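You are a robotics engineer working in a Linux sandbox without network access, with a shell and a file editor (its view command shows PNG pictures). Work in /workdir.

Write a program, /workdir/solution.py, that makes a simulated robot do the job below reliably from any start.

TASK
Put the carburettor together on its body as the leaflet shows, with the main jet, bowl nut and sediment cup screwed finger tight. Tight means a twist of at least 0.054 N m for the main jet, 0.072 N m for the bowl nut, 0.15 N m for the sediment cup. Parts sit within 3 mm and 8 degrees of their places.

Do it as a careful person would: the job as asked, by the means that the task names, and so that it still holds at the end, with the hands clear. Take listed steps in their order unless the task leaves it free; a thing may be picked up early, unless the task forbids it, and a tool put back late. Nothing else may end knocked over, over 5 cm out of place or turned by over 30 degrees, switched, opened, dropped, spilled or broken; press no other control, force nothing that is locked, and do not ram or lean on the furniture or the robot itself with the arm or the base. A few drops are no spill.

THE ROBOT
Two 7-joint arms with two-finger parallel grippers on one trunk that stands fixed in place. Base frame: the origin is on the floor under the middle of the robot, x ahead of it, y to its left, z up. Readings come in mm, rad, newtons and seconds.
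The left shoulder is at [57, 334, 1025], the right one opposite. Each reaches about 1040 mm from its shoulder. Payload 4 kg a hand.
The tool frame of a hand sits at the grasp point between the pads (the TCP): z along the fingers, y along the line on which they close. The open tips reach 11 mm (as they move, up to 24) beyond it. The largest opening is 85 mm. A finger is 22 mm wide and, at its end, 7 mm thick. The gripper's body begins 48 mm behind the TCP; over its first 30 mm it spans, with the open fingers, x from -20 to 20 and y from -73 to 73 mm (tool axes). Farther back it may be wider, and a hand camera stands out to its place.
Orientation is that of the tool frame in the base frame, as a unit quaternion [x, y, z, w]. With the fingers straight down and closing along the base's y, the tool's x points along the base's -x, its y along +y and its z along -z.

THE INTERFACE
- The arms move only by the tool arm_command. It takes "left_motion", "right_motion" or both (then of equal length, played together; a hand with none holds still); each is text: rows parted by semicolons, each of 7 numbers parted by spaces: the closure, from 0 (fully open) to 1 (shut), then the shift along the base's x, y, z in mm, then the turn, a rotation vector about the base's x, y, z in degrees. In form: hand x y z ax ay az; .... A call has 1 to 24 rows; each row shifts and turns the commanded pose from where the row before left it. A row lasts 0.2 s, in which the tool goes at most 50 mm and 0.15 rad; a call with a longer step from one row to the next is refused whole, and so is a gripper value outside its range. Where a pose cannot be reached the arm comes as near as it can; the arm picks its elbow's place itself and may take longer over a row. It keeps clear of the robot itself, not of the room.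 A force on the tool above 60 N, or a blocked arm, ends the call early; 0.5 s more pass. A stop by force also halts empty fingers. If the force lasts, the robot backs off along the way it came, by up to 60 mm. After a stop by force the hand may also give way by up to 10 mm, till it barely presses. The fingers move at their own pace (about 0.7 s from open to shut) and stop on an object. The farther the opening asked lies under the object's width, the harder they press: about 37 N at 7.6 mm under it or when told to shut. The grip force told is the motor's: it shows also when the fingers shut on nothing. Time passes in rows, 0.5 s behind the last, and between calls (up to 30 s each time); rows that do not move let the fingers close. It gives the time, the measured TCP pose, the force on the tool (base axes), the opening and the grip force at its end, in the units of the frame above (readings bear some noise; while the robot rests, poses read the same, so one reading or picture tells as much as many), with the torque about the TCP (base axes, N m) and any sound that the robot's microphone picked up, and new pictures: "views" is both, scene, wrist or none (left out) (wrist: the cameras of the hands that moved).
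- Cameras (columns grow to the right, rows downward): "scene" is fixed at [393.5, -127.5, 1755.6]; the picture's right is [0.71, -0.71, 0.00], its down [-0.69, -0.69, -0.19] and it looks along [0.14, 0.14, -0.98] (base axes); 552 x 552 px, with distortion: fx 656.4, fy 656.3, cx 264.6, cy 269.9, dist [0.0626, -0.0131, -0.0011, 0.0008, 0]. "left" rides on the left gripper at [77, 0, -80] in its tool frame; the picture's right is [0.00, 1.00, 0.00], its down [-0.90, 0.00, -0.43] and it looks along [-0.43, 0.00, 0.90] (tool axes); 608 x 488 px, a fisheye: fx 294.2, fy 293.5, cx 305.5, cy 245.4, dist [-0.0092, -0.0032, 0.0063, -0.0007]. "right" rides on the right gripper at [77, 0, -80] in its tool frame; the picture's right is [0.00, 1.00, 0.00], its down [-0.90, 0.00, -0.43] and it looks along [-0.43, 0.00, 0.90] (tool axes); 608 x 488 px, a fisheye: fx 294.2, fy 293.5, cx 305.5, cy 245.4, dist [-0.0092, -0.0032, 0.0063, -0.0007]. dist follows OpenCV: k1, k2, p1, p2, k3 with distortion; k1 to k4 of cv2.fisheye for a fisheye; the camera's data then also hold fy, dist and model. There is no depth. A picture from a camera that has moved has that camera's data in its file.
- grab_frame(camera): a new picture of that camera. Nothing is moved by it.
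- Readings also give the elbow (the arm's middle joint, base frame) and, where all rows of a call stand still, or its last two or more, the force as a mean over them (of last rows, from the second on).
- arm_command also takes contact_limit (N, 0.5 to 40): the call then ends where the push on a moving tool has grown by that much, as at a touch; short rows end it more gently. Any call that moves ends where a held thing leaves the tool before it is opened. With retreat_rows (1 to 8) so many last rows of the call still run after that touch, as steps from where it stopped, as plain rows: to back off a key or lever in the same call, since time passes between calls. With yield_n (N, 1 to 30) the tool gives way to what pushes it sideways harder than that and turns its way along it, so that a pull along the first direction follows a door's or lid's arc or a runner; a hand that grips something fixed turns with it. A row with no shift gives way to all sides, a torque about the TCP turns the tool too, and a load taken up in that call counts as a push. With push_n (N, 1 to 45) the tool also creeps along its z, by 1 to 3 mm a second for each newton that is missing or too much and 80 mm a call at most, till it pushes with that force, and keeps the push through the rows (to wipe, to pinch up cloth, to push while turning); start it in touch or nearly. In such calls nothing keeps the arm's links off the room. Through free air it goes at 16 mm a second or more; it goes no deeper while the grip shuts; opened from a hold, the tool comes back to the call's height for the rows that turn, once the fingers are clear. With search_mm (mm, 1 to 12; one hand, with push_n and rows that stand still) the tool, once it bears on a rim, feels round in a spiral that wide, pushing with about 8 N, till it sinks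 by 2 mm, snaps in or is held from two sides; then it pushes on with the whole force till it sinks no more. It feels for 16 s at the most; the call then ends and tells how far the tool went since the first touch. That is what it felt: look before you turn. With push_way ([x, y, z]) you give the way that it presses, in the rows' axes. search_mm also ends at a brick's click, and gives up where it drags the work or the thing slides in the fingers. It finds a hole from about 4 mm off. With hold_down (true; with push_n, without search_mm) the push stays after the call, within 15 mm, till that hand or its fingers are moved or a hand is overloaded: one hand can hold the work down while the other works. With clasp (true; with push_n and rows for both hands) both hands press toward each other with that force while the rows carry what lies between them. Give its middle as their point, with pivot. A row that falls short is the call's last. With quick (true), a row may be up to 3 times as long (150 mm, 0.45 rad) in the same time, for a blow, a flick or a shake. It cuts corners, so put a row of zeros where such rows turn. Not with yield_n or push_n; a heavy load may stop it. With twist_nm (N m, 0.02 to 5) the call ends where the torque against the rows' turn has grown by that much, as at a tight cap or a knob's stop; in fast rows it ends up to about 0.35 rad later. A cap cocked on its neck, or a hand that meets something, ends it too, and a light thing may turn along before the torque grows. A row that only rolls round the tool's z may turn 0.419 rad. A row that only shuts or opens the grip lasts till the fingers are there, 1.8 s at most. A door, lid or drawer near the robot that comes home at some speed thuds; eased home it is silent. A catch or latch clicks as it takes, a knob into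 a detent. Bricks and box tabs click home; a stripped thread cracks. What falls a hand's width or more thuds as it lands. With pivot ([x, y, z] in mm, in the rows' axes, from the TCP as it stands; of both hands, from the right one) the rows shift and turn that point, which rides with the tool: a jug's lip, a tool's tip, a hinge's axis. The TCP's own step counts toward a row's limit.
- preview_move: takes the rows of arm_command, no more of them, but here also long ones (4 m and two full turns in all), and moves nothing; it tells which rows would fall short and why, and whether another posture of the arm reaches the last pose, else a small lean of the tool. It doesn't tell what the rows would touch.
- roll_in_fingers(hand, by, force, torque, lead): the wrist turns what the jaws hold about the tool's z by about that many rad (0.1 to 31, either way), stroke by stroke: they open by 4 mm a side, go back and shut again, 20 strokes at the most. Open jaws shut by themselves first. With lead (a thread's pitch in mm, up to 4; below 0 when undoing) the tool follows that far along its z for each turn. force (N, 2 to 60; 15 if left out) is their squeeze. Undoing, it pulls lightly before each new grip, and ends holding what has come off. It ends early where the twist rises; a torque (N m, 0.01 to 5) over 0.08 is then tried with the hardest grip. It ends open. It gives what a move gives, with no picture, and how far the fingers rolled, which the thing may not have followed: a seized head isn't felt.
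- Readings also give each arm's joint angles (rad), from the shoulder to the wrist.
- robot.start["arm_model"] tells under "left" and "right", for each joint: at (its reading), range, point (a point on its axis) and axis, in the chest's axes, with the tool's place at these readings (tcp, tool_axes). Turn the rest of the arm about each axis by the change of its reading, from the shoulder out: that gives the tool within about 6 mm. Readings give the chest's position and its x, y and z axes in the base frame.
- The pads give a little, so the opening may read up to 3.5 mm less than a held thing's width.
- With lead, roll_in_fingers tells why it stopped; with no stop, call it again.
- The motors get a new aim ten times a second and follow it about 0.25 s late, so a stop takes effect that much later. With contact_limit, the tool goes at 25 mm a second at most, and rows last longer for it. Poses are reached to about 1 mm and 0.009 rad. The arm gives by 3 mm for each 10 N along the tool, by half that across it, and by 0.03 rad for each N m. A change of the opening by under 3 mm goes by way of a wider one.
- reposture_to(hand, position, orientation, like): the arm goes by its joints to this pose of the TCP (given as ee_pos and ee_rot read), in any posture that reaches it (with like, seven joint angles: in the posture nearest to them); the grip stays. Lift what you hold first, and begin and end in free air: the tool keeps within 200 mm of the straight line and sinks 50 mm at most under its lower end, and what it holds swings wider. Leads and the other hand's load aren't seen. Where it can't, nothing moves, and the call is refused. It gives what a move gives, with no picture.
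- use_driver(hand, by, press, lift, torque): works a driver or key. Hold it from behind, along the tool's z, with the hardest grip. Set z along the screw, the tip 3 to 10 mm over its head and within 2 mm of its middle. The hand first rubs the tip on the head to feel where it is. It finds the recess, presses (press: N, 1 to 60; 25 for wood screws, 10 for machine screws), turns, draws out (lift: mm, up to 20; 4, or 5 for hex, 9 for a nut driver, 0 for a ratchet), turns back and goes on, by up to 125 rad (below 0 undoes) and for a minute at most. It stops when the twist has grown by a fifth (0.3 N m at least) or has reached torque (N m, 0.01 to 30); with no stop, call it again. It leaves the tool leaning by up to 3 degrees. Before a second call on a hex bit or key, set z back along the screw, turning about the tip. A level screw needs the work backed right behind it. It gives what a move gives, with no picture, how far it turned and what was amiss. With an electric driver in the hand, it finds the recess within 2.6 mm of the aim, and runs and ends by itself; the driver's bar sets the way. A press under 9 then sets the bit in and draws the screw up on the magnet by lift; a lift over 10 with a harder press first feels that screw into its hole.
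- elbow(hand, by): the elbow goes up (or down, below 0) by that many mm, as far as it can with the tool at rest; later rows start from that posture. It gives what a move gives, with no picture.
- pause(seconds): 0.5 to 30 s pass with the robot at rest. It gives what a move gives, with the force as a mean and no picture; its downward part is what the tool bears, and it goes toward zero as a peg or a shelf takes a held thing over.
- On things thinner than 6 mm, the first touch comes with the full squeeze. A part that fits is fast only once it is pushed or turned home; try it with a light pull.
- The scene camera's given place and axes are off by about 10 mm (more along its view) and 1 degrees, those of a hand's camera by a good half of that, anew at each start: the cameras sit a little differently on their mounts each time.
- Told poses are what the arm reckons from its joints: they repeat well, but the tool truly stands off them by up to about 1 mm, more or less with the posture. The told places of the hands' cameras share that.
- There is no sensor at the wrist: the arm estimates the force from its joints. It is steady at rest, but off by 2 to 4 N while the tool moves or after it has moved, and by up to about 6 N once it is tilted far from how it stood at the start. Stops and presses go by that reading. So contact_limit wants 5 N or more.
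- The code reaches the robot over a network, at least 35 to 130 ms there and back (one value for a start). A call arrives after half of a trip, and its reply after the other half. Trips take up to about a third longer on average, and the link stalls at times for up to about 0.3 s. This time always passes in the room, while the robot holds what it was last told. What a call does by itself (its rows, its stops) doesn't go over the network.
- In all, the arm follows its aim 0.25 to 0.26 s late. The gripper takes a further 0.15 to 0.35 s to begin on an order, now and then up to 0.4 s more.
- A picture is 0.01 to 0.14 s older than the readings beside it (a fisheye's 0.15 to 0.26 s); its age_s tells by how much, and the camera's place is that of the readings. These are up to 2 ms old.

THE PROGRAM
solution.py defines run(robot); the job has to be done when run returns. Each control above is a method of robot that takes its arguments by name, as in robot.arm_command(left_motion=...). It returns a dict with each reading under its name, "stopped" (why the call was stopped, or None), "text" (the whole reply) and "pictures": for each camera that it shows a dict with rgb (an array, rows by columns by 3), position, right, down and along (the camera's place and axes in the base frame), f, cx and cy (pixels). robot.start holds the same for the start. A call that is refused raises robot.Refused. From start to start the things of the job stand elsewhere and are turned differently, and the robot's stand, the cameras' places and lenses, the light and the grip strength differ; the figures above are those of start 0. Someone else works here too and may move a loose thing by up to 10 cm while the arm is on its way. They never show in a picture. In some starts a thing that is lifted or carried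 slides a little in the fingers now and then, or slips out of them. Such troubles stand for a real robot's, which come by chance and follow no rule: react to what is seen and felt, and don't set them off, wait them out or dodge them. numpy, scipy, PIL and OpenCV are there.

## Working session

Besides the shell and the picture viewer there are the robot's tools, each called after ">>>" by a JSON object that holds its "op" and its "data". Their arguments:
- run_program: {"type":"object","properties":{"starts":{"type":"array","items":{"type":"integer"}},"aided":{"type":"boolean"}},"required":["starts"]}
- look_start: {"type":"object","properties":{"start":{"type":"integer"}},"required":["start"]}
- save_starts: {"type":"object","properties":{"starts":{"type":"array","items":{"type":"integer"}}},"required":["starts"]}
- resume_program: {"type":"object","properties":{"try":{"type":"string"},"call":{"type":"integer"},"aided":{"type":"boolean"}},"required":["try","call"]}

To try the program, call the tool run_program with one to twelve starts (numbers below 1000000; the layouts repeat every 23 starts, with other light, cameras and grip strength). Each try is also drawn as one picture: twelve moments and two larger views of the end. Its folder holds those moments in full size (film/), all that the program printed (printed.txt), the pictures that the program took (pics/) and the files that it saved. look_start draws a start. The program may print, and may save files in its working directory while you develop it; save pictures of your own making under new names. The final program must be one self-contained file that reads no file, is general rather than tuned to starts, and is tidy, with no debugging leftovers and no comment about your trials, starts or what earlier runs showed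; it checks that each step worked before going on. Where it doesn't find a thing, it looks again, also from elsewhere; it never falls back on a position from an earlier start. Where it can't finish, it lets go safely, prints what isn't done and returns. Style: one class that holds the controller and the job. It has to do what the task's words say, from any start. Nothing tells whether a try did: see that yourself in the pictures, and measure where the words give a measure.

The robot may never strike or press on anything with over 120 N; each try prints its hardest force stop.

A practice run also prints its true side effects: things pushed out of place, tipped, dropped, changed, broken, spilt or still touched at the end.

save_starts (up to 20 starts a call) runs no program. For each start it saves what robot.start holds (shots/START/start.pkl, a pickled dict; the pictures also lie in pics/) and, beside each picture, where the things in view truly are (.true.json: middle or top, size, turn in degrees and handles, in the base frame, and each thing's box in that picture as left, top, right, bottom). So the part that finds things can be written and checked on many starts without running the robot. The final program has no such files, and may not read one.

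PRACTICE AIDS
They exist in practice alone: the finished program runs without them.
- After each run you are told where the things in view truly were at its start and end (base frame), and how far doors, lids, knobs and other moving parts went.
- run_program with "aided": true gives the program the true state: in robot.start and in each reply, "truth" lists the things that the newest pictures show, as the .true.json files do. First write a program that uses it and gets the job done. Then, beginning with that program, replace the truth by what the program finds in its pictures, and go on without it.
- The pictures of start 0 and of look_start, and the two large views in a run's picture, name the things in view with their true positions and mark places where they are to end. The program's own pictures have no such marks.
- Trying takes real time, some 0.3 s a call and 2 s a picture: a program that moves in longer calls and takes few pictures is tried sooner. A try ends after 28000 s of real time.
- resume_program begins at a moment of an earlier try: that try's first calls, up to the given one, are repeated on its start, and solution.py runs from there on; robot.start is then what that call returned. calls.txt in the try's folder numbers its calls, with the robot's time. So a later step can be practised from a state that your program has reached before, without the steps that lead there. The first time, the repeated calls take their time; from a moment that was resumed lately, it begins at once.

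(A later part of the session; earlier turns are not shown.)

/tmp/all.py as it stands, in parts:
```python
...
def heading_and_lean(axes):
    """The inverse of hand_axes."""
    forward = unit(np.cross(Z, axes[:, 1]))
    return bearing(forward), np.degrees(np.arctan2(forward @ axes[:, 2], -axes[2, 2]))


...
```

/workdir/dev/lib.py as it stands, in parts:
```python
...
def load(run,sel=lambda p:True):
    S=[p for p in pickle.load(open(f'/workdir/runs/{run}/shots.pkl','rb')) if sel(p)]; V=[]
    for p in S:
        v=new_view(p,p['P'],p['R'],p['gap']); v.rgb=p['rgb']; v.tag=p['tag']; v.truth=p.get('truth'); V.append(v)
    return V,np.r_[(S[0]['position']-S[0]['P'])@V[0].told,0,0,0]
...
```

>>> {"op": "run_program", "data": {"starts": [1012,1014,1015,1016,1018,1020,1021,1023,1025,1027,1028,1032]}}

```text
start 1012: the program ran to its end; ended at 2188 s after 1308 calls; force stops 0; side effects: none; picture: runs/066_start1012/film.png
truly, at the start (base frame, mm): emulsion tube middle [422.0, 52.0, 750.0], turned -122.0 degrees; float needle middle [626.0, 99.0, 750.0], turned 8.0 degrees; float middle [588.0, 326.0, 748.0], turned 97.0 degrees; hinge pin middle [555.0, -14.0, 755.0], turned -43.0 degrees; bowl seal middle [727.0, -135.0, 759.0], turned -6.0 degrees; float bowl middle [642.0, -67.0, 755.0], turned 49.0 degrees; fibre washer middle [470.0, 152.0, 761.0], turned -45.0 degrees; fuel strainer middle [609.0, 23.0, 746.0], turned -42.0 degrees; cup seal middle [527.0, 96.0, 761.0], turned -45.0 degrees; main jet middle [554.0, -69.0, 754.0], turned -46.0 degrees; bowl nut middle [537.0, 186.0, 745.0], turned 21.0 degrees; sediment cup middle [846.0, -128.0, 756.0], turned 52.0 degrees; notched rest middle [555.0, -14.0, 747.0], turned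 -43.0 degrees; jet board middle [466.0, 119.0, 750.0], turned -45.0 degrees; seal board middle [727.0, -135.0, 749.0], turned -6.0 degrees
truly, at the end (base frame, mm): float needle middle [668.0, 24.0, 804.0], turned 56.0 degrees; float middle [642.0, -139.0, 748.0], turned 61.0 degrees; hinge pin middle [555.0, -14.0, 755.0], turned -43.0 degrees; bowl seal middle [727.0, -135.0, 759.0], turned -6.0 degrees; float bowl middle [642.0, -67.0, 755.0], turned 49.0 degrees; fibre washer middle [470.0, 152.0, 761.0], turned -45.0 degrees; fuel strainer middle [609.0, 23.0, 746.0], turned -42.0 degrees; cup seal middle [527.0, 96.0, 761.0], turned -45.0 degrees; main jet middle [679.0, 35.0, 829.0], turned -45.0 degrees; bowl nut middle [537.0, 186.0, 745.0], turned 21.0 degrees; sediment cup middle [846.0, -128.0, 756.0], turned 52.0 degrees; seal board middle [727.0, -135.0, 749.0], turned -6.0 degrees; notched rest middle [555.0, -14.0, 747.0], turned -43.0 degrees; door lever middle [357.0, 656.0, 1021.0], turned to -0.0 degrees (shut 0.0, open 40.0); jet board middle [466.0, 119.0, 750.0], turned -45.0 degrees; carburettor leaflet middle [826.0, 163.0, 873.0], turned -44.0 degrees
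truly, parts that move: door lever turns from 0 (shut) to 40 (open) degrees: -0 at the start, -0 to -0 on the way, -0 at the end
float: it will not stand
float: it will not stand
float: it will not stand
float: it will not stand
float: it will not stand
float: it will not stand
float: it will not stand
float: it will not stand
float: it slipped out of the fingers
float: it has slid in the fingers
Not put in: float, hinge pin, bowl seal, float bowl, fibre washer, bowl nut, fuel strainer, cup seal, sediment cup

start 1014: the program ran to its end; ended at 1393 s after 678 calls; force stops 0; side effects: none; picture: runs/066_start1014/film.png
truly, at the start (base frame, mm): emulsion tube middle [569.0, 44.0, 750.0], turned 132.0 degrees; float needle middle [530.0, 32.0, 750.0], turned -11.0 degrees; float middle [525.0, 306.0, 748.0], turned 19.0 degrees; hinge pin middle [540.0, -13.0, 755.0], turned -33.0 degrees; bowl seal middle [672.0, -112.0, 759.0], turned -9.0 degrees; float bowl middle [798.0, -39.0, 755.0], turned -50.0 degrees; fibre washer middle [517.0, 195.0, 761.0], turned -43.0 degrees; fuel strainer middle [423.0, 77.0, 751.0], turned 133.0 degrees; cup seal middle [576.0, 141.0, 761.0], turned -43.0 degrees; main jet middle [582.0, -37.0, 754.0], turned 112.0 degrees; bowl nut middle [597.0, 205.0, 745.0], turned -173.0 degrees; sediment cup middle [777.0, -161.0, 756.0], turned -169.0 degrees; jet board middle [514.0, 162.0, 750.0], turned -43.0 degrees; notched rest middle [539.0, -13.0, 747.0], turned -33.0 degrees; seal board middle [672.0, -112.0, 749.0], turned -9.0 degrees; carburettor leaflet middle [823.0, 158.0, 873.0], turned -45.0 degrees
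truly, at the end (base frame, mm): emulsion tube middle [679.0, 35.0, 804.0], turned 146.0 degrees; float middle [679.0, 35.0, 814.0], turned -45.0 degrees; bowl seal middle [678.0, 35.0, 801.0], turned 50.0 degrees; float bowl middle [679.0, 35.0, 817.0], turned -118.0 degrees; fibre washer middle [678.0, 35.0, 833.0], turned -49.0 degrees; fuel strainer middle [727.0, -13.0, 811.0], turned 127.0 degrees; cup seal middle [727.0, -13.0, 801.0], turned -47.0 degrees; main jet middle [679.0, 35.0, 829.0], turned 136.0 degrees; bowl nut middle [679.0, 35.0, 840.0], turned -149.0 degrees; sediment cup middle [727.0, -13.0, 819.0], turned -155.0 degrees; carburettor leaflet middle [823.0, 158.0, 873.0], turned -45.0 degrees; seal board middle [672.0, -112.0, 749.0], turned -9.0 degrees; notched rest middle [540.0, -13.0, 747.0], turned -33.0 degrees; jet board middle [514.0, 162.0, 750.0], turned -43.0 degrees
The carburettor is together.

start 1015: the program ran to its end; ended at 1369 s after 668 calls; force stops 0; side effects: none; picture: runs/066_start1015/film.png
truly, at the start (base frame, mm): emulsion tube middle [499.0, -98.0, 750.0], turned -17.0 degrees; float needle middle [494.0, -67.0, 750.0], turned -62.0 degrees; float middle [456.0, -37.0, 748.0], turned 134.0 degrees; hinge pin middle [553.0, -53.0, 755.0], turned -18.0 degrees; bowl seal middle [732.0, -252.0, 759.0], turned -60.0 degrees; float bowl middle [840.0, -161.0, 755.0], turned -100.0 degrees; fibre washer middle [495.0, 130.0, 761.0], turned -41.0 degrees; fuel strainer middle [606.0, -67.0, 751.0], turned -116.0 degrees; cup seal middle [556.0, 78.0, 761.0], turned -41.0 degrees; main jet middle [607.0, 16.0, 754.0], turned 131.0 degrees; bowl nut middle [362.0, 70.0, 745.0],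 turned -141.0 degrees; sediment cup middle [831.0, -270.0, 756.0], turned -127.0 degrees; notched rest middle [552.0, -54.0, 747.0], turned -18.0 degrees; seal board middle [732.0, -252.0, 749.0], turned -60.0 degrees; jet board middle [493.0, 98.0, 750.0], turned -41.0 degrees; door lever middle [357.0, 585.0, 1021.0], turned to -0.0 degrees (shut 0.0, open 40.0)
truly, at the end (base frame, mm): float middle [679.0, -35.0, 814.0], turned -46.0 degrees; bowl seal middle [679.0, -35.0, 801.0], turned 42.0 degrees; float bowl middle [679.0, -36.0, 817.0], turned -160.0 degrees; fibre washer middle [679.0, -35.0, 833.0], turned -50.0 degrees; fuel strainer middle [727.0, -83.0, 811.0], turned -131.0 degrees; cup seal middle [727.0, -83.0, 801.0], turned -38.0 degrees; main jet middle [679.0, -35.0, 829.0], turned -165.0 degrees; bowl nut middle [679.0, -35.0, 840.0], turned 25.0 degrees; sediment cup middle [727.0, -83.0, 819.0], turned 166.0 degrees; carburettor leaflet middle [846.0, 62.0, 873.0], turned -45.0 degrees; seal board middle [732.0, -252.0, 749.0], turned -60.0 degrees; notched rest middle [552.0, -54.0, 747.0], turned -18.0 degrees; door lever middle [357.0, 585.0, 1021.0], turned to -0.0 degrees (shut 0.0, open 40.0); jet board middle [493.0, 98.0, 750.0], turned -41.0 degrees
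truly, parts that move: door lever turns from 0 (shut) to 40 (open) degrees: -0 at the start, -0 to -0 on the way, -0 at the end
The carburettor is together.

start 1016: the program ran to its end; ended at 1403 s after 675 calls; force stops 0; side effects: none; picture: runs/066_start1016/film.png
truly, at the start (base frame, mm): emulsion tube middle [243.0, -246.0, 750.0], turned -101.0 degrees; float needle middle [281.0, -599.0, 750.0], turned -16.0 degrees; float middle [474.0, -246.0, 748.0], turned -174.0 degrees; hinge pin middle [306.0, -532.0, 755.0], turned -73.0 degrees; bowl seal middle [389.0, -695.0, 759.0], turned -79.0 degrees; float bowl middle [381.0, -850.0, 755.0], turned 51.0 degrees; fibre washer middle [372.0, -295.0, 761.0], turned -85.0 degrees; fuel strainer middle [538.0, -201.0, 751.0], turned -178.0 degrees; cup seal middle [380.0, -375.0, 761.0], turned -85.0 degrees; main jet middle [438.0, -318.0, 754.0], turned -172.0 degrees; bowl nut middle [259.0, -356.0, 745.0], turned -134.0 degrees; sediment cup middle [246.0, -626.0, 756.0], turned -74.0 degrees; door lever middle [616.0, 161.0, 1021.0], turned to -0.0 degrees (shut 0.0, open 40.0); carburettor leaflet middle [594.0, -520.0, 873.0], turned -90.0 degrees; notched rest middle [306.0, -532.0, 747.0], turned -73.0 degrees; jet board middle [348.0, -318.0, 750.0], turned -85.0 degrees
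truly, at the end (base frame, mm): emulsion tube middle [405.0, -505.0, 804.0], turned 124.0 degrees; float needle middle [390.0, -505.0, 804.0], turned 33.0 degrees; float middle [405.0, -504.0, 814.0], turned -89.0 degrees; hinge pin middle [385.0, -506.0, 819.0], turned 89.0 degrees; bowl seal middle [405.0, -505.0, 801.0], turned 10.0 degrees; float bowl middle [404.0, -505.0, 817.0], turned 111.0 degrees; fibre washer middle [405.0, -505.0, 833.0], turned -93.0 degrees; fuel strainer middle [405.0, -573.0, 811.0], turned 162.0 degrees; cup seal middle [405.0, -573.0, 801.0], turned -80.0 degrees; main jet middle [405.0, -505.0, 829.0], turned 151.0 degrees; bowl nut middle [405.0, -505.0, 840.0], turned 136.0 degrees; sediment cup middle [405.0, -573.0, 819.0], turned -36.0 degrees; carburettor leaflet middle [594.0, -520.0, 873.0], turned -90.0 degrees; notched rest middle [306.0, -532.0, 747.0], turned -73.0 degrees; seal board middle [389.0, -695.0, 749.0], turned -79.0 degrees; jet board middle [348.0, -318.0, 750.0], turned -85.0 degrees
truly, parts that move: door lever turns from 0 (shut) to 40 (open) degrees: -0 at the start, -0 to -0 on the way, -0 at the end; door turns from 0 (shut) to 100 (open) degrees: 0 at the start, 0 to 0 on the way, 0 at the end
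emulsion tube: it slipped out of the fingers
The carburettor is together.

start 1018: the program ran to its end; ended at 1023 s after 404 calls; force stops 0; side effects: none; picture: runs/066_start1018/film.png
truly, at the start (base frame, mm): emulsion tube middle [460.0, -151.0, 750.0], turned -150.0 degrees; float needle middle [323.0, -28.0, 750.0], turned 111.0 degrees; float middle [538.0, 125.0, 748.0], turned -71.0 degrees; hinge pin middle [272.0, -43.0, 755.0], turned -97.0 degrees; bowl seal middle [310.0, -363.0, 759.0], turned -76.0 degrees; float bowl middle [310.0, -504.0, 755.0], turned -171.0 degrees; fibre washer middle [401.0, 100.0, 761.0], turned -98.0 degrees; fuel strainer middle [239.0, 59.0, 751.0], turned 120.0 degrees; cup seal middle [390.0, 20.0, 761.0], turned -98.0 degrees; main jet middle [313.0, -243.0, 754.0], turned -101.0 degrees; bowl nut middle [254.0, -136.0, 745.0], turned 159.0 degrees; sediment cup middle [308.0, -154.0, 756.0], turned -167.0 degrees; carburettor leaflet middle [585.0, -203.0, 873.0], turned -87.0 degrees; seal board middle [310.0, -363.0, 749.0], turned -76.0 degrees; jet board middle [372.0, 83.0, 750.0], turned -98.0 degrees; notched rest middle [271.0, -43.0, 747.0], turned -97.0 degrees
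truly, at the end (base frame, mm): emulsion tube middle [460.0, -151.0, 750.0], turned -150.0 degrees; float needle middle [323.0, -28.0, 750.0], turned 111.0 degrees; float middle [538.0, 125.0, 748.0], turned -71.0 degrees; hinge pin middle [272.0, -43.0, 755.0], turned -97.0 degrees; bowl seal middle [310.0, -363.0, 759.0], turned -76.0 degrees; float bowl middle [384.0, -519.0, 755.0], turned -179.0 degrees; fibre washer middle [401.0, 100.0, 761.0], turned -98.0 degrees; fuel strainer middle [239.0, 59.0, 751.0], turned 120.0 degrees; cup seal middle [390.0, 20.0, 761.0], turned -98.0 degrees; main jet middle [313.0, -243.0, 754.0], turned -101.0 degrees; bowl nut middle [254.0, -136.0, 745.0], turned 159.0 degrees; sediment cup middle [308.0, -154.0, 756.0], turned -167.0 degrees; seal board middle [310.0, -363.0, 749.0], turned -76.0 degrees; carburettor leaflet middle [585.0, -203.0, 873.0], turned -87.0 degrees
truly, parts that move: door lever turns from 0 (shut) to 40 (open) degrees: -0 at the start, -0 to -0 on the way, -0 at the end
emulsion tube: it has been moved
emulsion tube: the fingers met something
emulsion tube: it has been moved
emulsion tube: the fingers met something
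emulsion tube: the fingers met something
emulsion tube: the fingers met something
emulsion tube: it has been moved
emulsion tube: it has been moved
emulsion tube: the fingers met something
emulsion tube: the fingers met something
Not put in: emulsion tube, main jet, float needle, float, hinge pin, bowl seal, float bowl, fibre washer, bowl nut, fuel strainer, cup seal, sediment cup

start 1020: the program ran to its end; ended at 1389 s after 646 calls; force stops 0; side effects: none; picture: runs/066_start1020/film.png
truly, at the start (base frame, mm): emulsion tube middle [408.0, -367.0, 750.0], turned 164.0 degrees; float needle middle [282.0, -715.0, 750.0], turned -64.0 degrees; float middle [435.0, -437.0, 748.0], turned -93.0 degrees; hinge pin middle [292.0, -578.0, 755.0], turned -70.0 degrees; bowl seal middle [344.0, -813.0, 759.0], turned -98.0 degrees; float bowl middle [511.0, -880.0, 755.0], turned -126.0 degrees; fibre washer middle [356.0, -355.0, 761.0], turned -90.0 degrees; fuel strainer middle [474.0, -512.0, 751.0], turned -28.0 degrees; cup seal middle [356.0, -435.0, 761.0], turned -90.0 degrees; main jet middle [361.0, -531.0, 760.0], turned 67.0 degrees; bowl nut middle [230.0, -463.0, 745.0], turned 161.0 degrees; sediment cup middle [248.0, -629.0, 756.0], turned -10.0 degrees; door lever middle [616.0, 111.0, 1021.0], turned to -0.0 degrees (shut 0.0, open 40.0); carburettor leaflet middle [594.0, -570.0, 873.0], turned -90.0 degrees; jet board middle [330.0, -375.0, 750.0], turned -90.0 degrees; notched rest middle [292.0, -578.0, 747.0], turned -70.0 degrees
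truly, at the end (base frame, mm): emulsion tube middle [405.0, -555.0, 804.0], turned 168.0 degrees; float middle [405.0, -554.0, 814.0], turned -88.0 degrees; hinge pin middle [385.0, -555.0, 819.0], turned -90.0 degrees; bowl seal middle [405.0, -555.0, 801.0], turned 7.0 degrees; float bowl middle [405.0, -555.0, 817.0], turned -78.0 degrees; fibre washer middle [405.0, -555.0, 833.0], turned -95.0 degrees; fuel strainer middle [405.0, -623.0, 811.0], turned 162.0 degrees; cup seal middle [405.0, -623.0, 801.0], turned -70.0 degrees; main jet middle [405.0, -555.0, 829.0], turned 30.0 degrees; bowl nut middle [405.0, -555.0, 840.0], turned 141.0 degrees; sediment cup middle [405.0, -623.0, 819.0], turned 29.0 degrees; carburettor leaflet middle [594.0, -570.0, 873.0], turned -90.0 degrees; notched rest middle [292.0, -578.0, 747.0], turned -70.0 degrees; seal board middle [344.0, -813.0, 749.0], turned -98.0 degrees; jet board middle [330.0, -375.0, 750.0], turned -90.0 degrees; door middle [616.0, 400.0, 999.0], turned to 0.0 degrees (shut 0.0, open 100.0)
truly, parts that move: door lever turns from 0 (shut) to 40 (open) degrees: -0 at the start, -0 to -0 on the way, -0 at the end; door turns from 0 (shut) to 100 (open) degrees: 0 at the start, 0 to 0 on the way, 0 at the end
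The carburettor is together.

start 1021: the program ran to its end; ended at 1420 s after 654 calls; force stops 0; side effects: none; picture: runs/066_start1021/film.png
truly, at the start (base frame, mm): emulsion tube middle [522.0, -84.0, 749.0], turned -129.0 degrees; float needle middle [530.0, -324.0, 743.0], turned 6.0 degrees; float middle [415.0, -415.0, 748.0], turned -88.0 degrees; hinge pin middle [372.0, -285.0, 755.0], turned -108.0 degrees; bowl seal middle [541.0, -639.0, 759.0], turned -84.0 degrees; float bowl middle [570.0, -778.0, 755.0], turned -69.0 degrees; fibre washer middle [514.0, -157.0, 761.0], turned -84.0 degrees; fuel strainer middle [341.0, -407.0, 751.0], turned 60.0 degrees; cup seal middle [522.0, -236.0, 761.0], turned -84.0 degrees; main jet middle [422.0, -303.0, 754.0], turned -50.0 degrees; bowl nut middle [398.0, -488.0, 745.0], turned 153.0 degrees; sediment cup middle [426.0, -576.0, 756.0], turned -155.0 degrees; seal board middle [541.0, -639.0, 749.0], turned -84.0 degrees; jet board middle [490.0, -179.0, 750.0], turned -84.0 degrees; carburettor leaflet middle [677.0, -341.0, 873.0], turned -90.0 degrees; notched rest middle [372.0, -285.0, 747.0], turned -108.0 degrees
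truly, at the end (base frame, mm): float middle [505.0, -404.0, 814.0], turned -89.0 degrees; hinge pin middle [485.0, -405.0, 819.0], turned -91.0 degrees; bowl seal middle [505.0, -405.0, 801.0], turned 3.0 degrees; float bowl middle [505.0, -405.0, 817.0], turned -33.0 degrees; fibre washer middle [504.0, -405.0, 833.0], turned -99.0 degrees; fuel strainer middle [505.0, -473.0, 811.0], turned 79.0 degrees; cup seal middle [505.0, -473.0, 801.0], turned -111.0 degrees; main jet middle [505.0, -405.0, 829.0], turned -30.0 degrees; bowl nut middle [505.0, -405.0, 840.0], turned 19.0 degrees; sediment cup middle [505.0, -473.0, 819.0], turned -136.0 degrees; carburettor leaflet middle [677.0, -341.0, 873.0], turned -90.0 degrees; seal board middle [541.0, -639.0, 749.0], turned -84.0 degrees; notched rest middle [372.0, -285.0, 747.0], turned -108.0 degrees; jet board middle [490.0, -179.0, 750.0], turned -84.0 degrees
truly, parts that move: door lever turns from 0 (shut) to 40 (open) degrees: -0 at the start, -0 to -0 on the way, -0 at the end
The carburettor is together.

start 1023: the program ran to its end; ended at 1477 s after 728 calls; force stops 0; side effects: none; picture: runs/066_start1023/film.png
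truly, at the start (base frame, mm): emulsion tube middle [334.0, -376.0, 743.0], turned -166.0 degrees; float needle middle [469.0, -263.0, 750.0], turned -2.0 degrees; float middle [243.0, -289.0, 748.0], turned 140.0 degrees; hinge pin middle [321.0, -444.0, 755.0], turned -104.0 degrees; bowl seal middle [379.0, -690.0, 759.0], turned -72.0 degrees; float bowl middle [255.0, -535.0, 755.0], turned -82.0 degrees; fibre washer middle [394.0, -252.0, 761.0], turned -89.0 degrees; fuel strainer middle [461.0, -320.0, 751.0], turned 100.0 degrees; cup seal middle [395.0, -332.0, 761.0], turned -89.0 degrees; main jet middle [316.0, -496.0, 754.0], turned 37.0 degrees; bowl nut middle [466.0, -195.0, 745.0], turned 102.0 degrees; sediment cup middle [419.0, -596.0, 756.0], turned 38.0 degrees; door lever middle [616.0, 212.0, 1021.0], turned to -0.0 degrees (shut 0.0, open 40.0); carburettor leaflet middle [599.0, -423.0, 873.0], turned -90.0 degrees; jet board middle [369.0, -273.0, 750.0], turned -89.0 degrees; notched rest middle [320.0, -444.0, 747.0], turned -104.0 degrees
truly, at the end (base frame, mm): emulsion tube middle [405.0, -455.0, 804.0], turned 31.0 degrees; float needle middle [390.0, -455.0, 804.0], turned -58.0 degrees; float middle [405.0, -455.0, 814.0], turned -91.0 degrees; hinge pin middle [385.0, -455.0, 819.0], turned 90.0 degrees; bowl seal middle [406.0, -455.0, 801.0], turned -2.0 degrees; float bowl middle [405.0, -455.0, 817.0], turned -35.0 degrees; fibre washer middle [405.0, -455.0, 833.0], turned -93.0 degrees; fuel strainer middle [406.0, -523.0, 811.0], turned 53.0 degrees; cup seal middle [405.0, -523.0, 801.0], turned -93.0 degrees; main jet middle [405.0, -455.0, 829.0], turned 30.0 degrees; bowl nut middle [405.0, -455.0, 840.0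], turned -80.0 degrees; sediment cup middle [405.0, -523.0, 819.0], turned 60.0 degrees; carburettor leaflet middle [599.0, -423.0, 873.0], turned -90.0 degrees; notched rest middle [320.0, -444.0, 747.0], turned -104.0 degrees; seal board middle [379.0, -690.0, 749.0], turned -72.0 degrees; jet board middle [369.0, -273.0, 750.0], turned -89.0 degrees
truly, parts that move: door lever turns from 0 (shut) to 40 (open) degrees: -0 at the start, -0 to -0 on the way, -0 at the end; door turns from 0 (shut) to 100 (open) degrees: 0 at the start, 0 to 0 on the way, 0 at the end
The carburettor is together.

start 1025: the program ran to its end; ended at 1499 s after 713 calls; force stops 0; side effects: none; picture: runs/066_start1025/film.png
truly, at the start (base frame, mm): emulsion tube middle [696.0, -124.0, 750.0], turned 49.0 degrees; float needle middle [747.0, -186.0, 750.0], turned -122.0 degrees; float middle [570.0, 86.0, 748.0], turned -89.0 degrees; hinge pin middle [564.0, -90.0, 755.0], turned -22.0 degrees; bowl seal middle [783.0, -270.0, 759.0], turned -40.0 degrees; float bowl middle [617.0, -150.0, 755.0], turned 63.0 degrees; fibre washer middle [461.0, 77.0, 761.0], turned -46.0 degrees; fuel strainer middle [329.0, 95.0, 751.0], turned -37.0 degrees; cup seal middle [517.0, 19.0, 761.0], turned -46.0 degrees; main jet middle [384.0, 149.0, 754.0], turned -119.0 degrees; bowl nut middle [590.0, -25.0, 745.0], turned 49.0 degrees; sediment cup middle [760.0, -375.0, 756.0], turned 120.0 degrees; notched rest middle [564.0, -90.0, 747.0], turned -22.0 degrees; jet board middle [456.0, 45.0, 750.0], turned -46.0 degrees; seal board middle [783.0, -270.0, 749.0], turned -40.0 degrees
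truly, at the end (base frame, mm): float middle [679.0, -35.0, 814.0], turned -46.0 degrees; bowl seal middle [679.0, -36.0, 801.0], turned 46.0 degrees; float bowl middle [679.0, -35.0, 817.0], turned 88.0 degrees; fibre washer middle [678.0, -36.0, 833.0], turned -69.0 degrees; fuel strainer middle [727.0, -84.0, 811.0], turned -46.0 degrees; cup seal middle [727.0, -84.0, 801.0], turned -34.0 degrees; main jet middle [679.0, -35.0, 829.0], turned -106.0 degrees; bowl nut middle [679.0, -35.0, 840.0], turned 100.0 degrees; sediment cup middle [727.0, -83.0, 819.0], turned 151.0 degrees; carburettor leaflet middle [824.0, 97.0, 873.0], turned -45.0 degrees; notched rest middle [564.0, -90.0, 747.0], turned -22.0 degrees; seal board middle [783.0, -270.0, 749.0], turned -40.0 degrees; jet board middle [456.0, 45.0, 750.0], turned -46.0 degrees
fibre washer: it is not in its seat
fuel strainer: it slipped out of the fingers
The carburettor is together.

start 1027: the program ran to its end; ended at 1518 s after 689 calls; force stops 0; side effects: none; picture: runs/066_start1027/film.png
truly, at the start (base frame, mm): emulsion tube middle [341.0, 5.0, 750.0], turned 178.0 degrees; float needle middle [403.0, -235.0, 750.0], turned 27.0 degrees; float middle [550.0, 188.0, 748.0], turned -171.0 degrees; hinge pin middle [320.0, -35.0, 755.0], turned -113.0 degrees; bowl seal middle [321.0, -228.0, 759.0], turned -105.0 degrees; float bowl middle [574.0, -438.0, 755.0], turned -168.0 degrees; fibre washer middle [461.0, 100.0, 761.0], turned -92.0 degrees; fuel strainer middle [385.0, -76.0, 751.0], turned 87.0 degrees; cup seal middle [458.0, 20.0, 761.0], turned -92.0 degrees; main jet middle [462.0, -18.0, 746.0], turned -147.0 degrees; bowl nut middle [349.0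, 167.0, 745.0], turned 102.0 degrees; sediment cup middle [346.0, -97.0, 756.0], turned -87.0 degrees; carburettor leaflet middle [621.0, -141.0, 873.0], turned -87.0 degrees; seal board middle [321.0, -228.0, 749.0], turned -105.0 degrees; jet board middle [434.0, 81.0, 750.0], turned -92.0 degrees; notched rest middle [319.0, -35.0, 747.0], turned -113.0 degrees
truly, at the end (base frame, mm): float needle middle [439.0, -105.0, 804.0], turned 11.0 degrees; float middle [456.0, -105.0, 814.0], turned -91.0 degrees; hinge pin middle [435.0, -105.0, 819.0], turned -91.0 degrees; bowl seal middle [455.0, -105.0, 801.0], turned 179.0 degrees; float bowl middle [454.0, -105.0, 817.0], turned -159.0 degrees; fibre washer middle [455.0, -105.0, 833.0], turned -94.0 degrees; fuel strainer middle [455.0, -173.0, 811.0], turned -34.0 degrees; cup seal middle [455.0, -173.0, 801.0], turned -110.0 degrees; main jet middle [455.0, -105.0, 829.0], turned -151.0 degrees; bowl nut middle [455.0, -105.0, 840.0], turned -166.0 degrees; sediment cup middle [455.0, -173.0, 819.0], turned -140.0 degrees; carburettor leaflet middle [621.0, -141.0, 873.0], turned -87.0 degrees; seal board middle [321.0, -228.0, 749.0], turned -105.0 degrees; notched rest middle [319.0, -35.0, 747.0], turned -113.0 degrees; jet board middle [434.0, 81.0, 750.0], turned -92.0 degrees
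truly, parts that move: door lever turns from 0 (shut) to 40 (open) degrees: -0 at the start, -0 to -0 on the way, -0 at the end
main jet: it slipped out of the fingers
main jet: it has been moved
The carburettor is together.

start 1028: the program ran to its end; ended at 1391 s after 644 calls; force stops 0; side effects: none; picture: runs/066_start1028/film.png
truly, at the start (base frame, mm): emulsion tube middle [340.0, -436.0, 750.0], turned -72.0 degrees; float needle middle [484.0, -218.0, 750.0], turned -63.0 degrees; float middle [302.0, -278.0, 748.0], turned 2.0 degrees; hinge pin middle [318.0, -377.0, 755.0], turned -67.0 degrees; bowl seal middle [343.0, -641.0, 759.0], turned -78.0 degrees; float bowl middle [298.0, -503.0, 755.0], turned 134.0 degrees; fibre washer middle [426.0, -235.0, 761.0], turned -90.0 degrees; fuel strainer middle [376.0, -138.0, 751.0], turned 50.0 degrees; cup seal middle [426.0, -315.0, 761.0], turned -90.0 degrees; main jet middle [499.0, -330.0, 754.0], turned 18.0 degrees; bowl nut middle [519.0, -548.0, 747.0], turned -97.0 degrees; sediment cup middle [517.0, -664.0, 756.0], turned -82.0 degrees; carburettor leaflet middle [644.0, -470.0, 873.0], turned -90.0 degrees; seal board middle [343.0, -641.0, 749.0], turned -78.0 degrees; jet board middle [400.0, -255.0, 750.0], turned -90.0 degrees; door lever middle [666.0, 212.0, 1021.0], turned to -0.0 degrees (shut 0.0, open 40.0)
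truly, at the end (base frame, mm): emulsion tube middle [455.0, -455.0, 804.0], turned -54.0 degrees; float middle [455.0, -455.0, 814.0], turned -89.0 degrees; hinge pin middle [435.0, -454.0, 819.0], turned -89.0 degrees; bowl seal middle [455.0, -455.0, 801.0], turned -9.0 degrees; float bowl middle [456.0, -454.0, 817.0], turned 169.0 degrees; fibre washer middle [455.0, -454.0, 833.0], turned -96.0 degrees; fuel strainer middle [455.0, -523.0, 811.0], turned 19.0 degrees; cup seal middle [455.0, -523.0, 801.0], turned -90.0 degrees; main jet middle [455.0, -455.0, 829.0], turned -30.0 degrees; bowl nut middle [455.0, -455.0, 840.0], turned 64.0 degrees; sediment cup middle [455.0, -523.0, 819.0], turned -62.0 degrees; carburettor leaflet middle [644.0, -470.0, 873.0], turned -90.0 degrees; seal board middle [343.0, -641.0, 749.0], turned -78.0 degrees; notched rest middle [318.0, -377.0, 747.0], turned -67.0 degrees; jet board middle [400.0, -255.0, 750.0], turned -90.0 degrees
truly, parts that move: door lever turns from 0 (shut) to 40 (open) degrees: -0 at the start, -0 to -0 on the way, -0 at the end
The carburettor is together.

start 1032: the program ran to its end; ended at 1531 s after 714 calls; force stops 0; side effects: none; picture: runs/066_start1032/film.png
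truly, at the start (base frame, mm): emulsion tube middle [395.0, -193.0, 750.0], turned -90.0 degrees; float needle middle [236.0, -340.0, 750.0], turned -84.0 degrees; float middle [265.0, -170.0, 748.0], turned 148.0 degrees; hinge pin middle [308.0, -440.0, 755.0], turned -78.0 degrees; bowl seal middle [287.0, -737.0, 759.0], turned -104.0 degrees; float bowl middle [416.0, -670.0, 755.0], turned 144.0 degrees; fibre washer middle [367.0, -291.0, 761.0], turned -92.0 degrees; fuel strainer middle [273.0, -605.0, 751.0], turned 69.0 degrees; cup seal middle [365.0, -371.0, 761.0], turned -92.0 degrees; main jet middle [268.0, -510.0, 754.0], turned 117.0 degrees; bowl nut middle [356.0, -232.0, 757.0], turned 140.0 degrees; sediment cup middle [374.0, -822.0, 756.0], turned 81.0 degrees; carburettor leaflet middle [587.0, -633.0, 873.0], turned -90.0 degrees; door lever middle [616.0, 161.0, 1021.0], turned to -0.0 degrees (shut 0.0, open 40.0); notched rest middle [307.0, -440.0, 747.0], turned -78.0 degrees; jet board middle [341.0, -310.0, 750.0], turned -92.0 degrees
truly, at the end (base frame, mm): float needle middle [389.0, -505.0, 804.0], turned 11.0 degrees; float middle [405.0, -506.0, 814.0], turned -93.0 degrees; hinge pin middle [385.0, -505.0, 819.0], turned -91.0 degrees; bowl seal middle [405.0, -505.0, 801.0], turned -9.0 degrees; float bowl middle [405.0, -505.0, 817.0], turned -178.0 degrees; fibre washer middle [405.0, -505.0, 833.0], turned -70.0 degrees; fuel strainer middle [405.0, -573.0, 811.0], turned 126.0 degrees; cup seal middle [405.0, -573.0, 801.0], turned -80.0 degrees; main jet middle [405.0, -505.0, 829.0], turned 150.0 degrees; bowl nut middle [405.0, -505.0, 840.0], turned 19.0 degrees; sediment cup middle [405.0, -573.0, 819.0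], turned 122.0 degrees; carburettor leaflet middle [587.0, -633.0, 873.0], turned -90.0 degrees; notched rest middle [307.0, -440.0, 747.0], turned -78.0 degrees; seal board middle [287.0, -737.0, 749.0], turned -104.0 degrees; jet board middle [341.0, -310.0, 750.0], turned -92.0 degrees; door middle [615.0, 450.0, 999.0], turned to 0.1 degrees (shut 0.0, open 100.0)
truly, parts that move: door lever turns from 0 (shut) to 40 (open) degrees: -0 at the start, -0 to -0 on the way, -0 at the end; door turns from 0 (shut) to 100 (open) degrees: 0 at the start, 0 to 0.1 on the way, 0.1 at the end
emulsion tube: it slipped out of the fingers
emulsion tube: the hand was stopped on its way
While making room: the hand was stopped on its way
emulsion tube: the hand was stopped on its way
emulsion tube: the hand was stopped on its way
The carburettor is together.
```

```bash
cd /workdir; ls runs/066_start1012 runs/066_start1012/pics | head -24; sed -n 160,215p runs/066_start1012/calls.txt | cut -c1-220
```

```text
runs/066_start1012:
calls.txt
film
film.png
pics
printed.txt
solution.py

runs/066_start1012/pics:
000_left.json
000_left.png
000_right.json
000_right.png
000_scene.json
000_scene.png
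008_right.json
008_right.png
012_right.json
012_right.png
016_right.json
016_right.png
019_right.json
019_right.png
023_right.json
160 374.5 s grab_frame
161 376.6 s arm_command
162 377.4 s arm_command
163 378.1 s arm_command
164 378.9 s arm_command
165 380.1 s arm_command
166 381.9 s arm_command
167 384.9 s arm_command
168 386.0 s pause
169 386.0 s grab_frame
170 389.8 s arm_command
171 390.9 s pause
172 390.9 s grab_frame
173 392.6 s arm_command
174 396.0 s arm_command
175 397.0 s pause
176 397.1 s grab_frame
177 398.5 s arm_command
178 399.6 s pause
179 399.6 s grab_frame
180 403.2 s arm_command
181 404.2 s pause
182 404.3 s grab_frame
183 408.8 s arm_command
184 409.9 s pause
185 409.9 s grab_frame
186 412.6 s arm_command
187 413.6 s pause
188 413.7 s grab_frame
189 420.1 s arm_command
190 421.4 s arm_command
191 422.3 s arm_command
192 423.3 s pause
193 423.4 s grab_frame
194 426.6 s arm_command
195 427.4 s arm_command
196 428.7 s arm_command
197 429.8 s pause
198 431.1 s arm_command
199 432.3 s arm_command
200 433.3 s pause
201 433.4 s grab_frame
202 436.0 s arm_command
203 439.9 s arm_command
204 441.1 s arm_command
205 442.8 s arm_command
206 443.8 s arm_command
207 445.2 s arm_command
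208 446.2 s pause
209 446.3 s grab_frame
210 450.0 s arm_command
211 451.1 s pause
212 451.1 s grab_frame
213 459.7 s arm_command
214 460.9 s arm_command
215 461.7 s arm_command
```

View /workdir/runs/066_start1012/film.png

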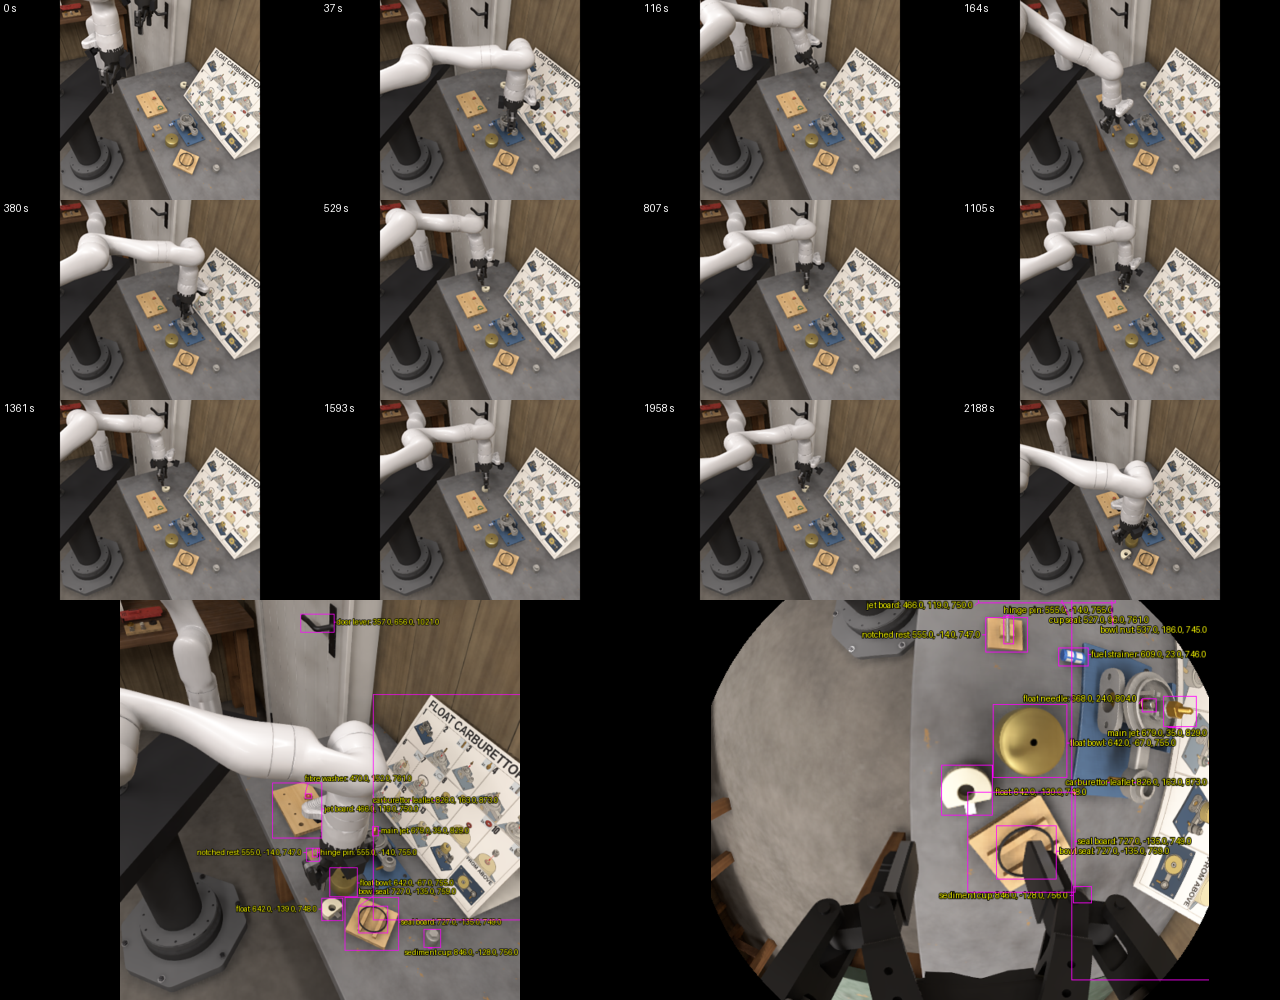

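```bash
cd /workdir/dev; cat plan.py | head -40; cat ../runs/066_start1012/pics/193_right.json; cat > t2.py <<'E'
from lib import *
def poses(run,a,b):
    for f in sorted(glob.glob(f'/workdir/runs/{run}/pics/*_right.json'),key=lambda f:int(os.path.basename(f).split('_')[0])):
        n=int(os.path.basename(f).split('_')[0])
        if a<=n<=b:
            p=json.load(open(f)); C=np.transpose([p[k] for k in('right','down','along')])
            R=C@np.array([[0,1,0],[-.9,0,-.43],[-.43,0,.9]])
            print(n,np.array(p['position'])-R@[77,0,-80],np.round(heading_and_lean(R)))
if __name__=='__main__': poses('066_start1012',176,330)
E
python3 t2.py
```

```text
from lib import *
class Fake:
    def __init__(s,k): s.start=pickle.load(open(f'/workdir/shots/{k}/start.pkl','rb'))
ODD={(0,'fuel strainer'):(90,90),(17,'fuel strainer'):(90,90),(9,'float needle'):(90,87),(21,'float needle'):(90,90),(9,'emulsion tube'):(39,52),(11,'emulsion tube'):(90,90),(15,'main jet'):(107,260),(16,'bowl nut'):(90,78)}
def setup(k):
    s=Assembly(Fake(k)); T=starttruth(k); s.things={'body':rough(k)}
    for n,t in T.items():
        if n=='carburettor leaflet': s.things['leaflet']=truthing(t)
        elif n in SHAPES:
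            s.things[n]=truthing(t)
            if (k,n) in ODD: f,a=ODD[k,n]; s.things[n].axes=turn((t['yaw']+a)*Z)@turn(f*Y)
            if n in FALLS and (k,n) not in ODD or (k,n) in ODD and ODD[k,n][0]==90: s.things[n]=resting(SHAPES[n],t['centre'],t['foot_top_z'][0] if (k,n) not in ODD else 740,s.things[n].axes)
    for n,(h,p) in HOLDERS.items():
        if h in s.things: s.things[n]=placed(SHAPES[n],in_world(s.things[h],p),s.things[h].axes@turn(90*Z*(n=='hinge pin')))
    return s
if __name__=='__main__':
  for k in range(int(sys.argv[1]),23,2):
    s=setup(k); o=[]; t0=time.time()
    for n in PARTS:
        if n not in s.things: o.append('?'); continue
        try:
            t=s.things[n]; ends=[t]+[shifted(t,np.r_[0,0,0,180*X],t.axes)]*int(PARTS[n].reversible and tilt(t)>15); (c,g,d),t=min(((s.choose_grasp(n,e),e) for e in ends),key=lambda o:o[0][0])
            if g is None: raise Mishap
            P,R=holding(g,t.origin,t.axes); pl=s.polar(P,R)
            o.append('%s%.0f/%.0f'%('' if d else 'RLUX'[s.landing(g,PARTS[n].width)[0]],pl[4],pl[3]))
        except Mishap: o.append('FAIL')
        s.things.pop(n)
    print('%2d'%k,' '.join('%9s'%x for x in o),'%.0fs'%(time.time()-t0))
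181 [621.77  99.46 802.36] [-1. -0.]
184 [663.91  22.97 867.36] [45.  0.]
187 [665.25  23.35 853.81] [45. -0.]
197 [644.05  31.45 869.1 ] [-15.  20.]
200 [663.97  13.8  872.23] [75. 10.]
204 [572.21 307.71 812.58] [51. 20.]
207 [568.52 312.01 811.77] [36. 20.]
211 [554.44 286.77 880.07] [51. 20.]
214 [514.22 282.98 815.49] [23. 10.]
217 [524.28 276.02 815.31] [83. 10.]
222 [518.09 284.07 786.92] [22. 10.]
231 [521.93 286.35 788.64] [22. 10.]
239 [487.33 256.67 815.63] [ 8. 10.]
243 [502.39 247.1  815.3 ] [98. 10.]
248 [499.26 257.24 784.36] [-7.  2.]
255 [498.89 256.99 789.13] [-7.  2.]
264 [487.93 255.87 815.66] [ 8. 10.]
267 [501.82 246.37 816.12] [98. 10.]
273 [498.38 256.76 784.22] [12.  2.]
281 [498.02 257.05 789.47] [12.  2.]
289 [500.79 246.87 814.96] [98. 10.]
293 [486.3  256.33 816.77] [ 9. 10.]
298 [498.84 257.92 784.13] [114.   2.]
306 [499.24 258.06 789.06] [113.   2.]
315 [501.26 245.82 814.38] [98. 10.]
318 [487.44 256.27 814.85] [ 8. 10.]
323 [498.96 257.36 784.37] [113.   2.]cat: ../runs/066_start1012/pics/193_right.json: No such file or directory
```

```bash
cd /workdir && md5sum solution.py old/final_1.py && ls runs | tail -15 && wc -l src/*.py && cat runs/066_start1018/printed.txt && cat runs/066_start1012/printed.txt && cat runs/066_start1032/printed.txt
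```

```text
28a9aa5760146d49d892016d4577dc2c  solution.py
28a9aa5760146d49d892016d4577dc2c  old/final_1.py
065_start100
065_start111
065_start93
066_start1012
066_start1014
066_start1015
066_start1016
066_start1018
066_start1020
066_start1021
066_start1023
066_start1025
066_start1027
066_start1028
066_start1032
  212 src/a_geometry.py
  155 src/b_models.py
  300 src/c_vision.py
   50 src/d_head.py
  206 src/e_motion.py
  235 src/f_finding.py
  488 src/g_job.py
 1646 total
emulsion tube: it has been moved
emulsion tube: the fingers met something
emulsion tube: it has been moved
emulsion tube: the fingers met something
emulsion tube: the fingers met something
emulsion tube: the fingers met something
emulsion tube: it has been moved
emulsion tube: it has been moved
emulsion tube: the fingers met something
emulsion tube: the fingers met something
Not put in: emulsion tube, main jet, float needle, float, hinge pin, bowl seal, float bowl, fibre washer, bowl nut, fuel strainer, cup seal, sediment cup
float: it will not stand
float: it will not stand
float: it will not stand
float: it will not stand
float: it will not stand
float: it will not stand
float: it will not stand
float: it will not stand
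float: it slipped out of the fingers
float: it has slid in the fingers
Not put in: float, hinge pin, bowl seal, float bowl, fibre washer, bowl nut, fuel strainer, cup seal, sediment cup
emulsion tube: it slipped out of the fingers
emulsion tube: the hand was stopped on its way
While making room: the hand was stopped on its way
emulsion tube: the hand was stopped on its way
emulsion tube: the hand was stopped on its way
The carburettor is together.
```

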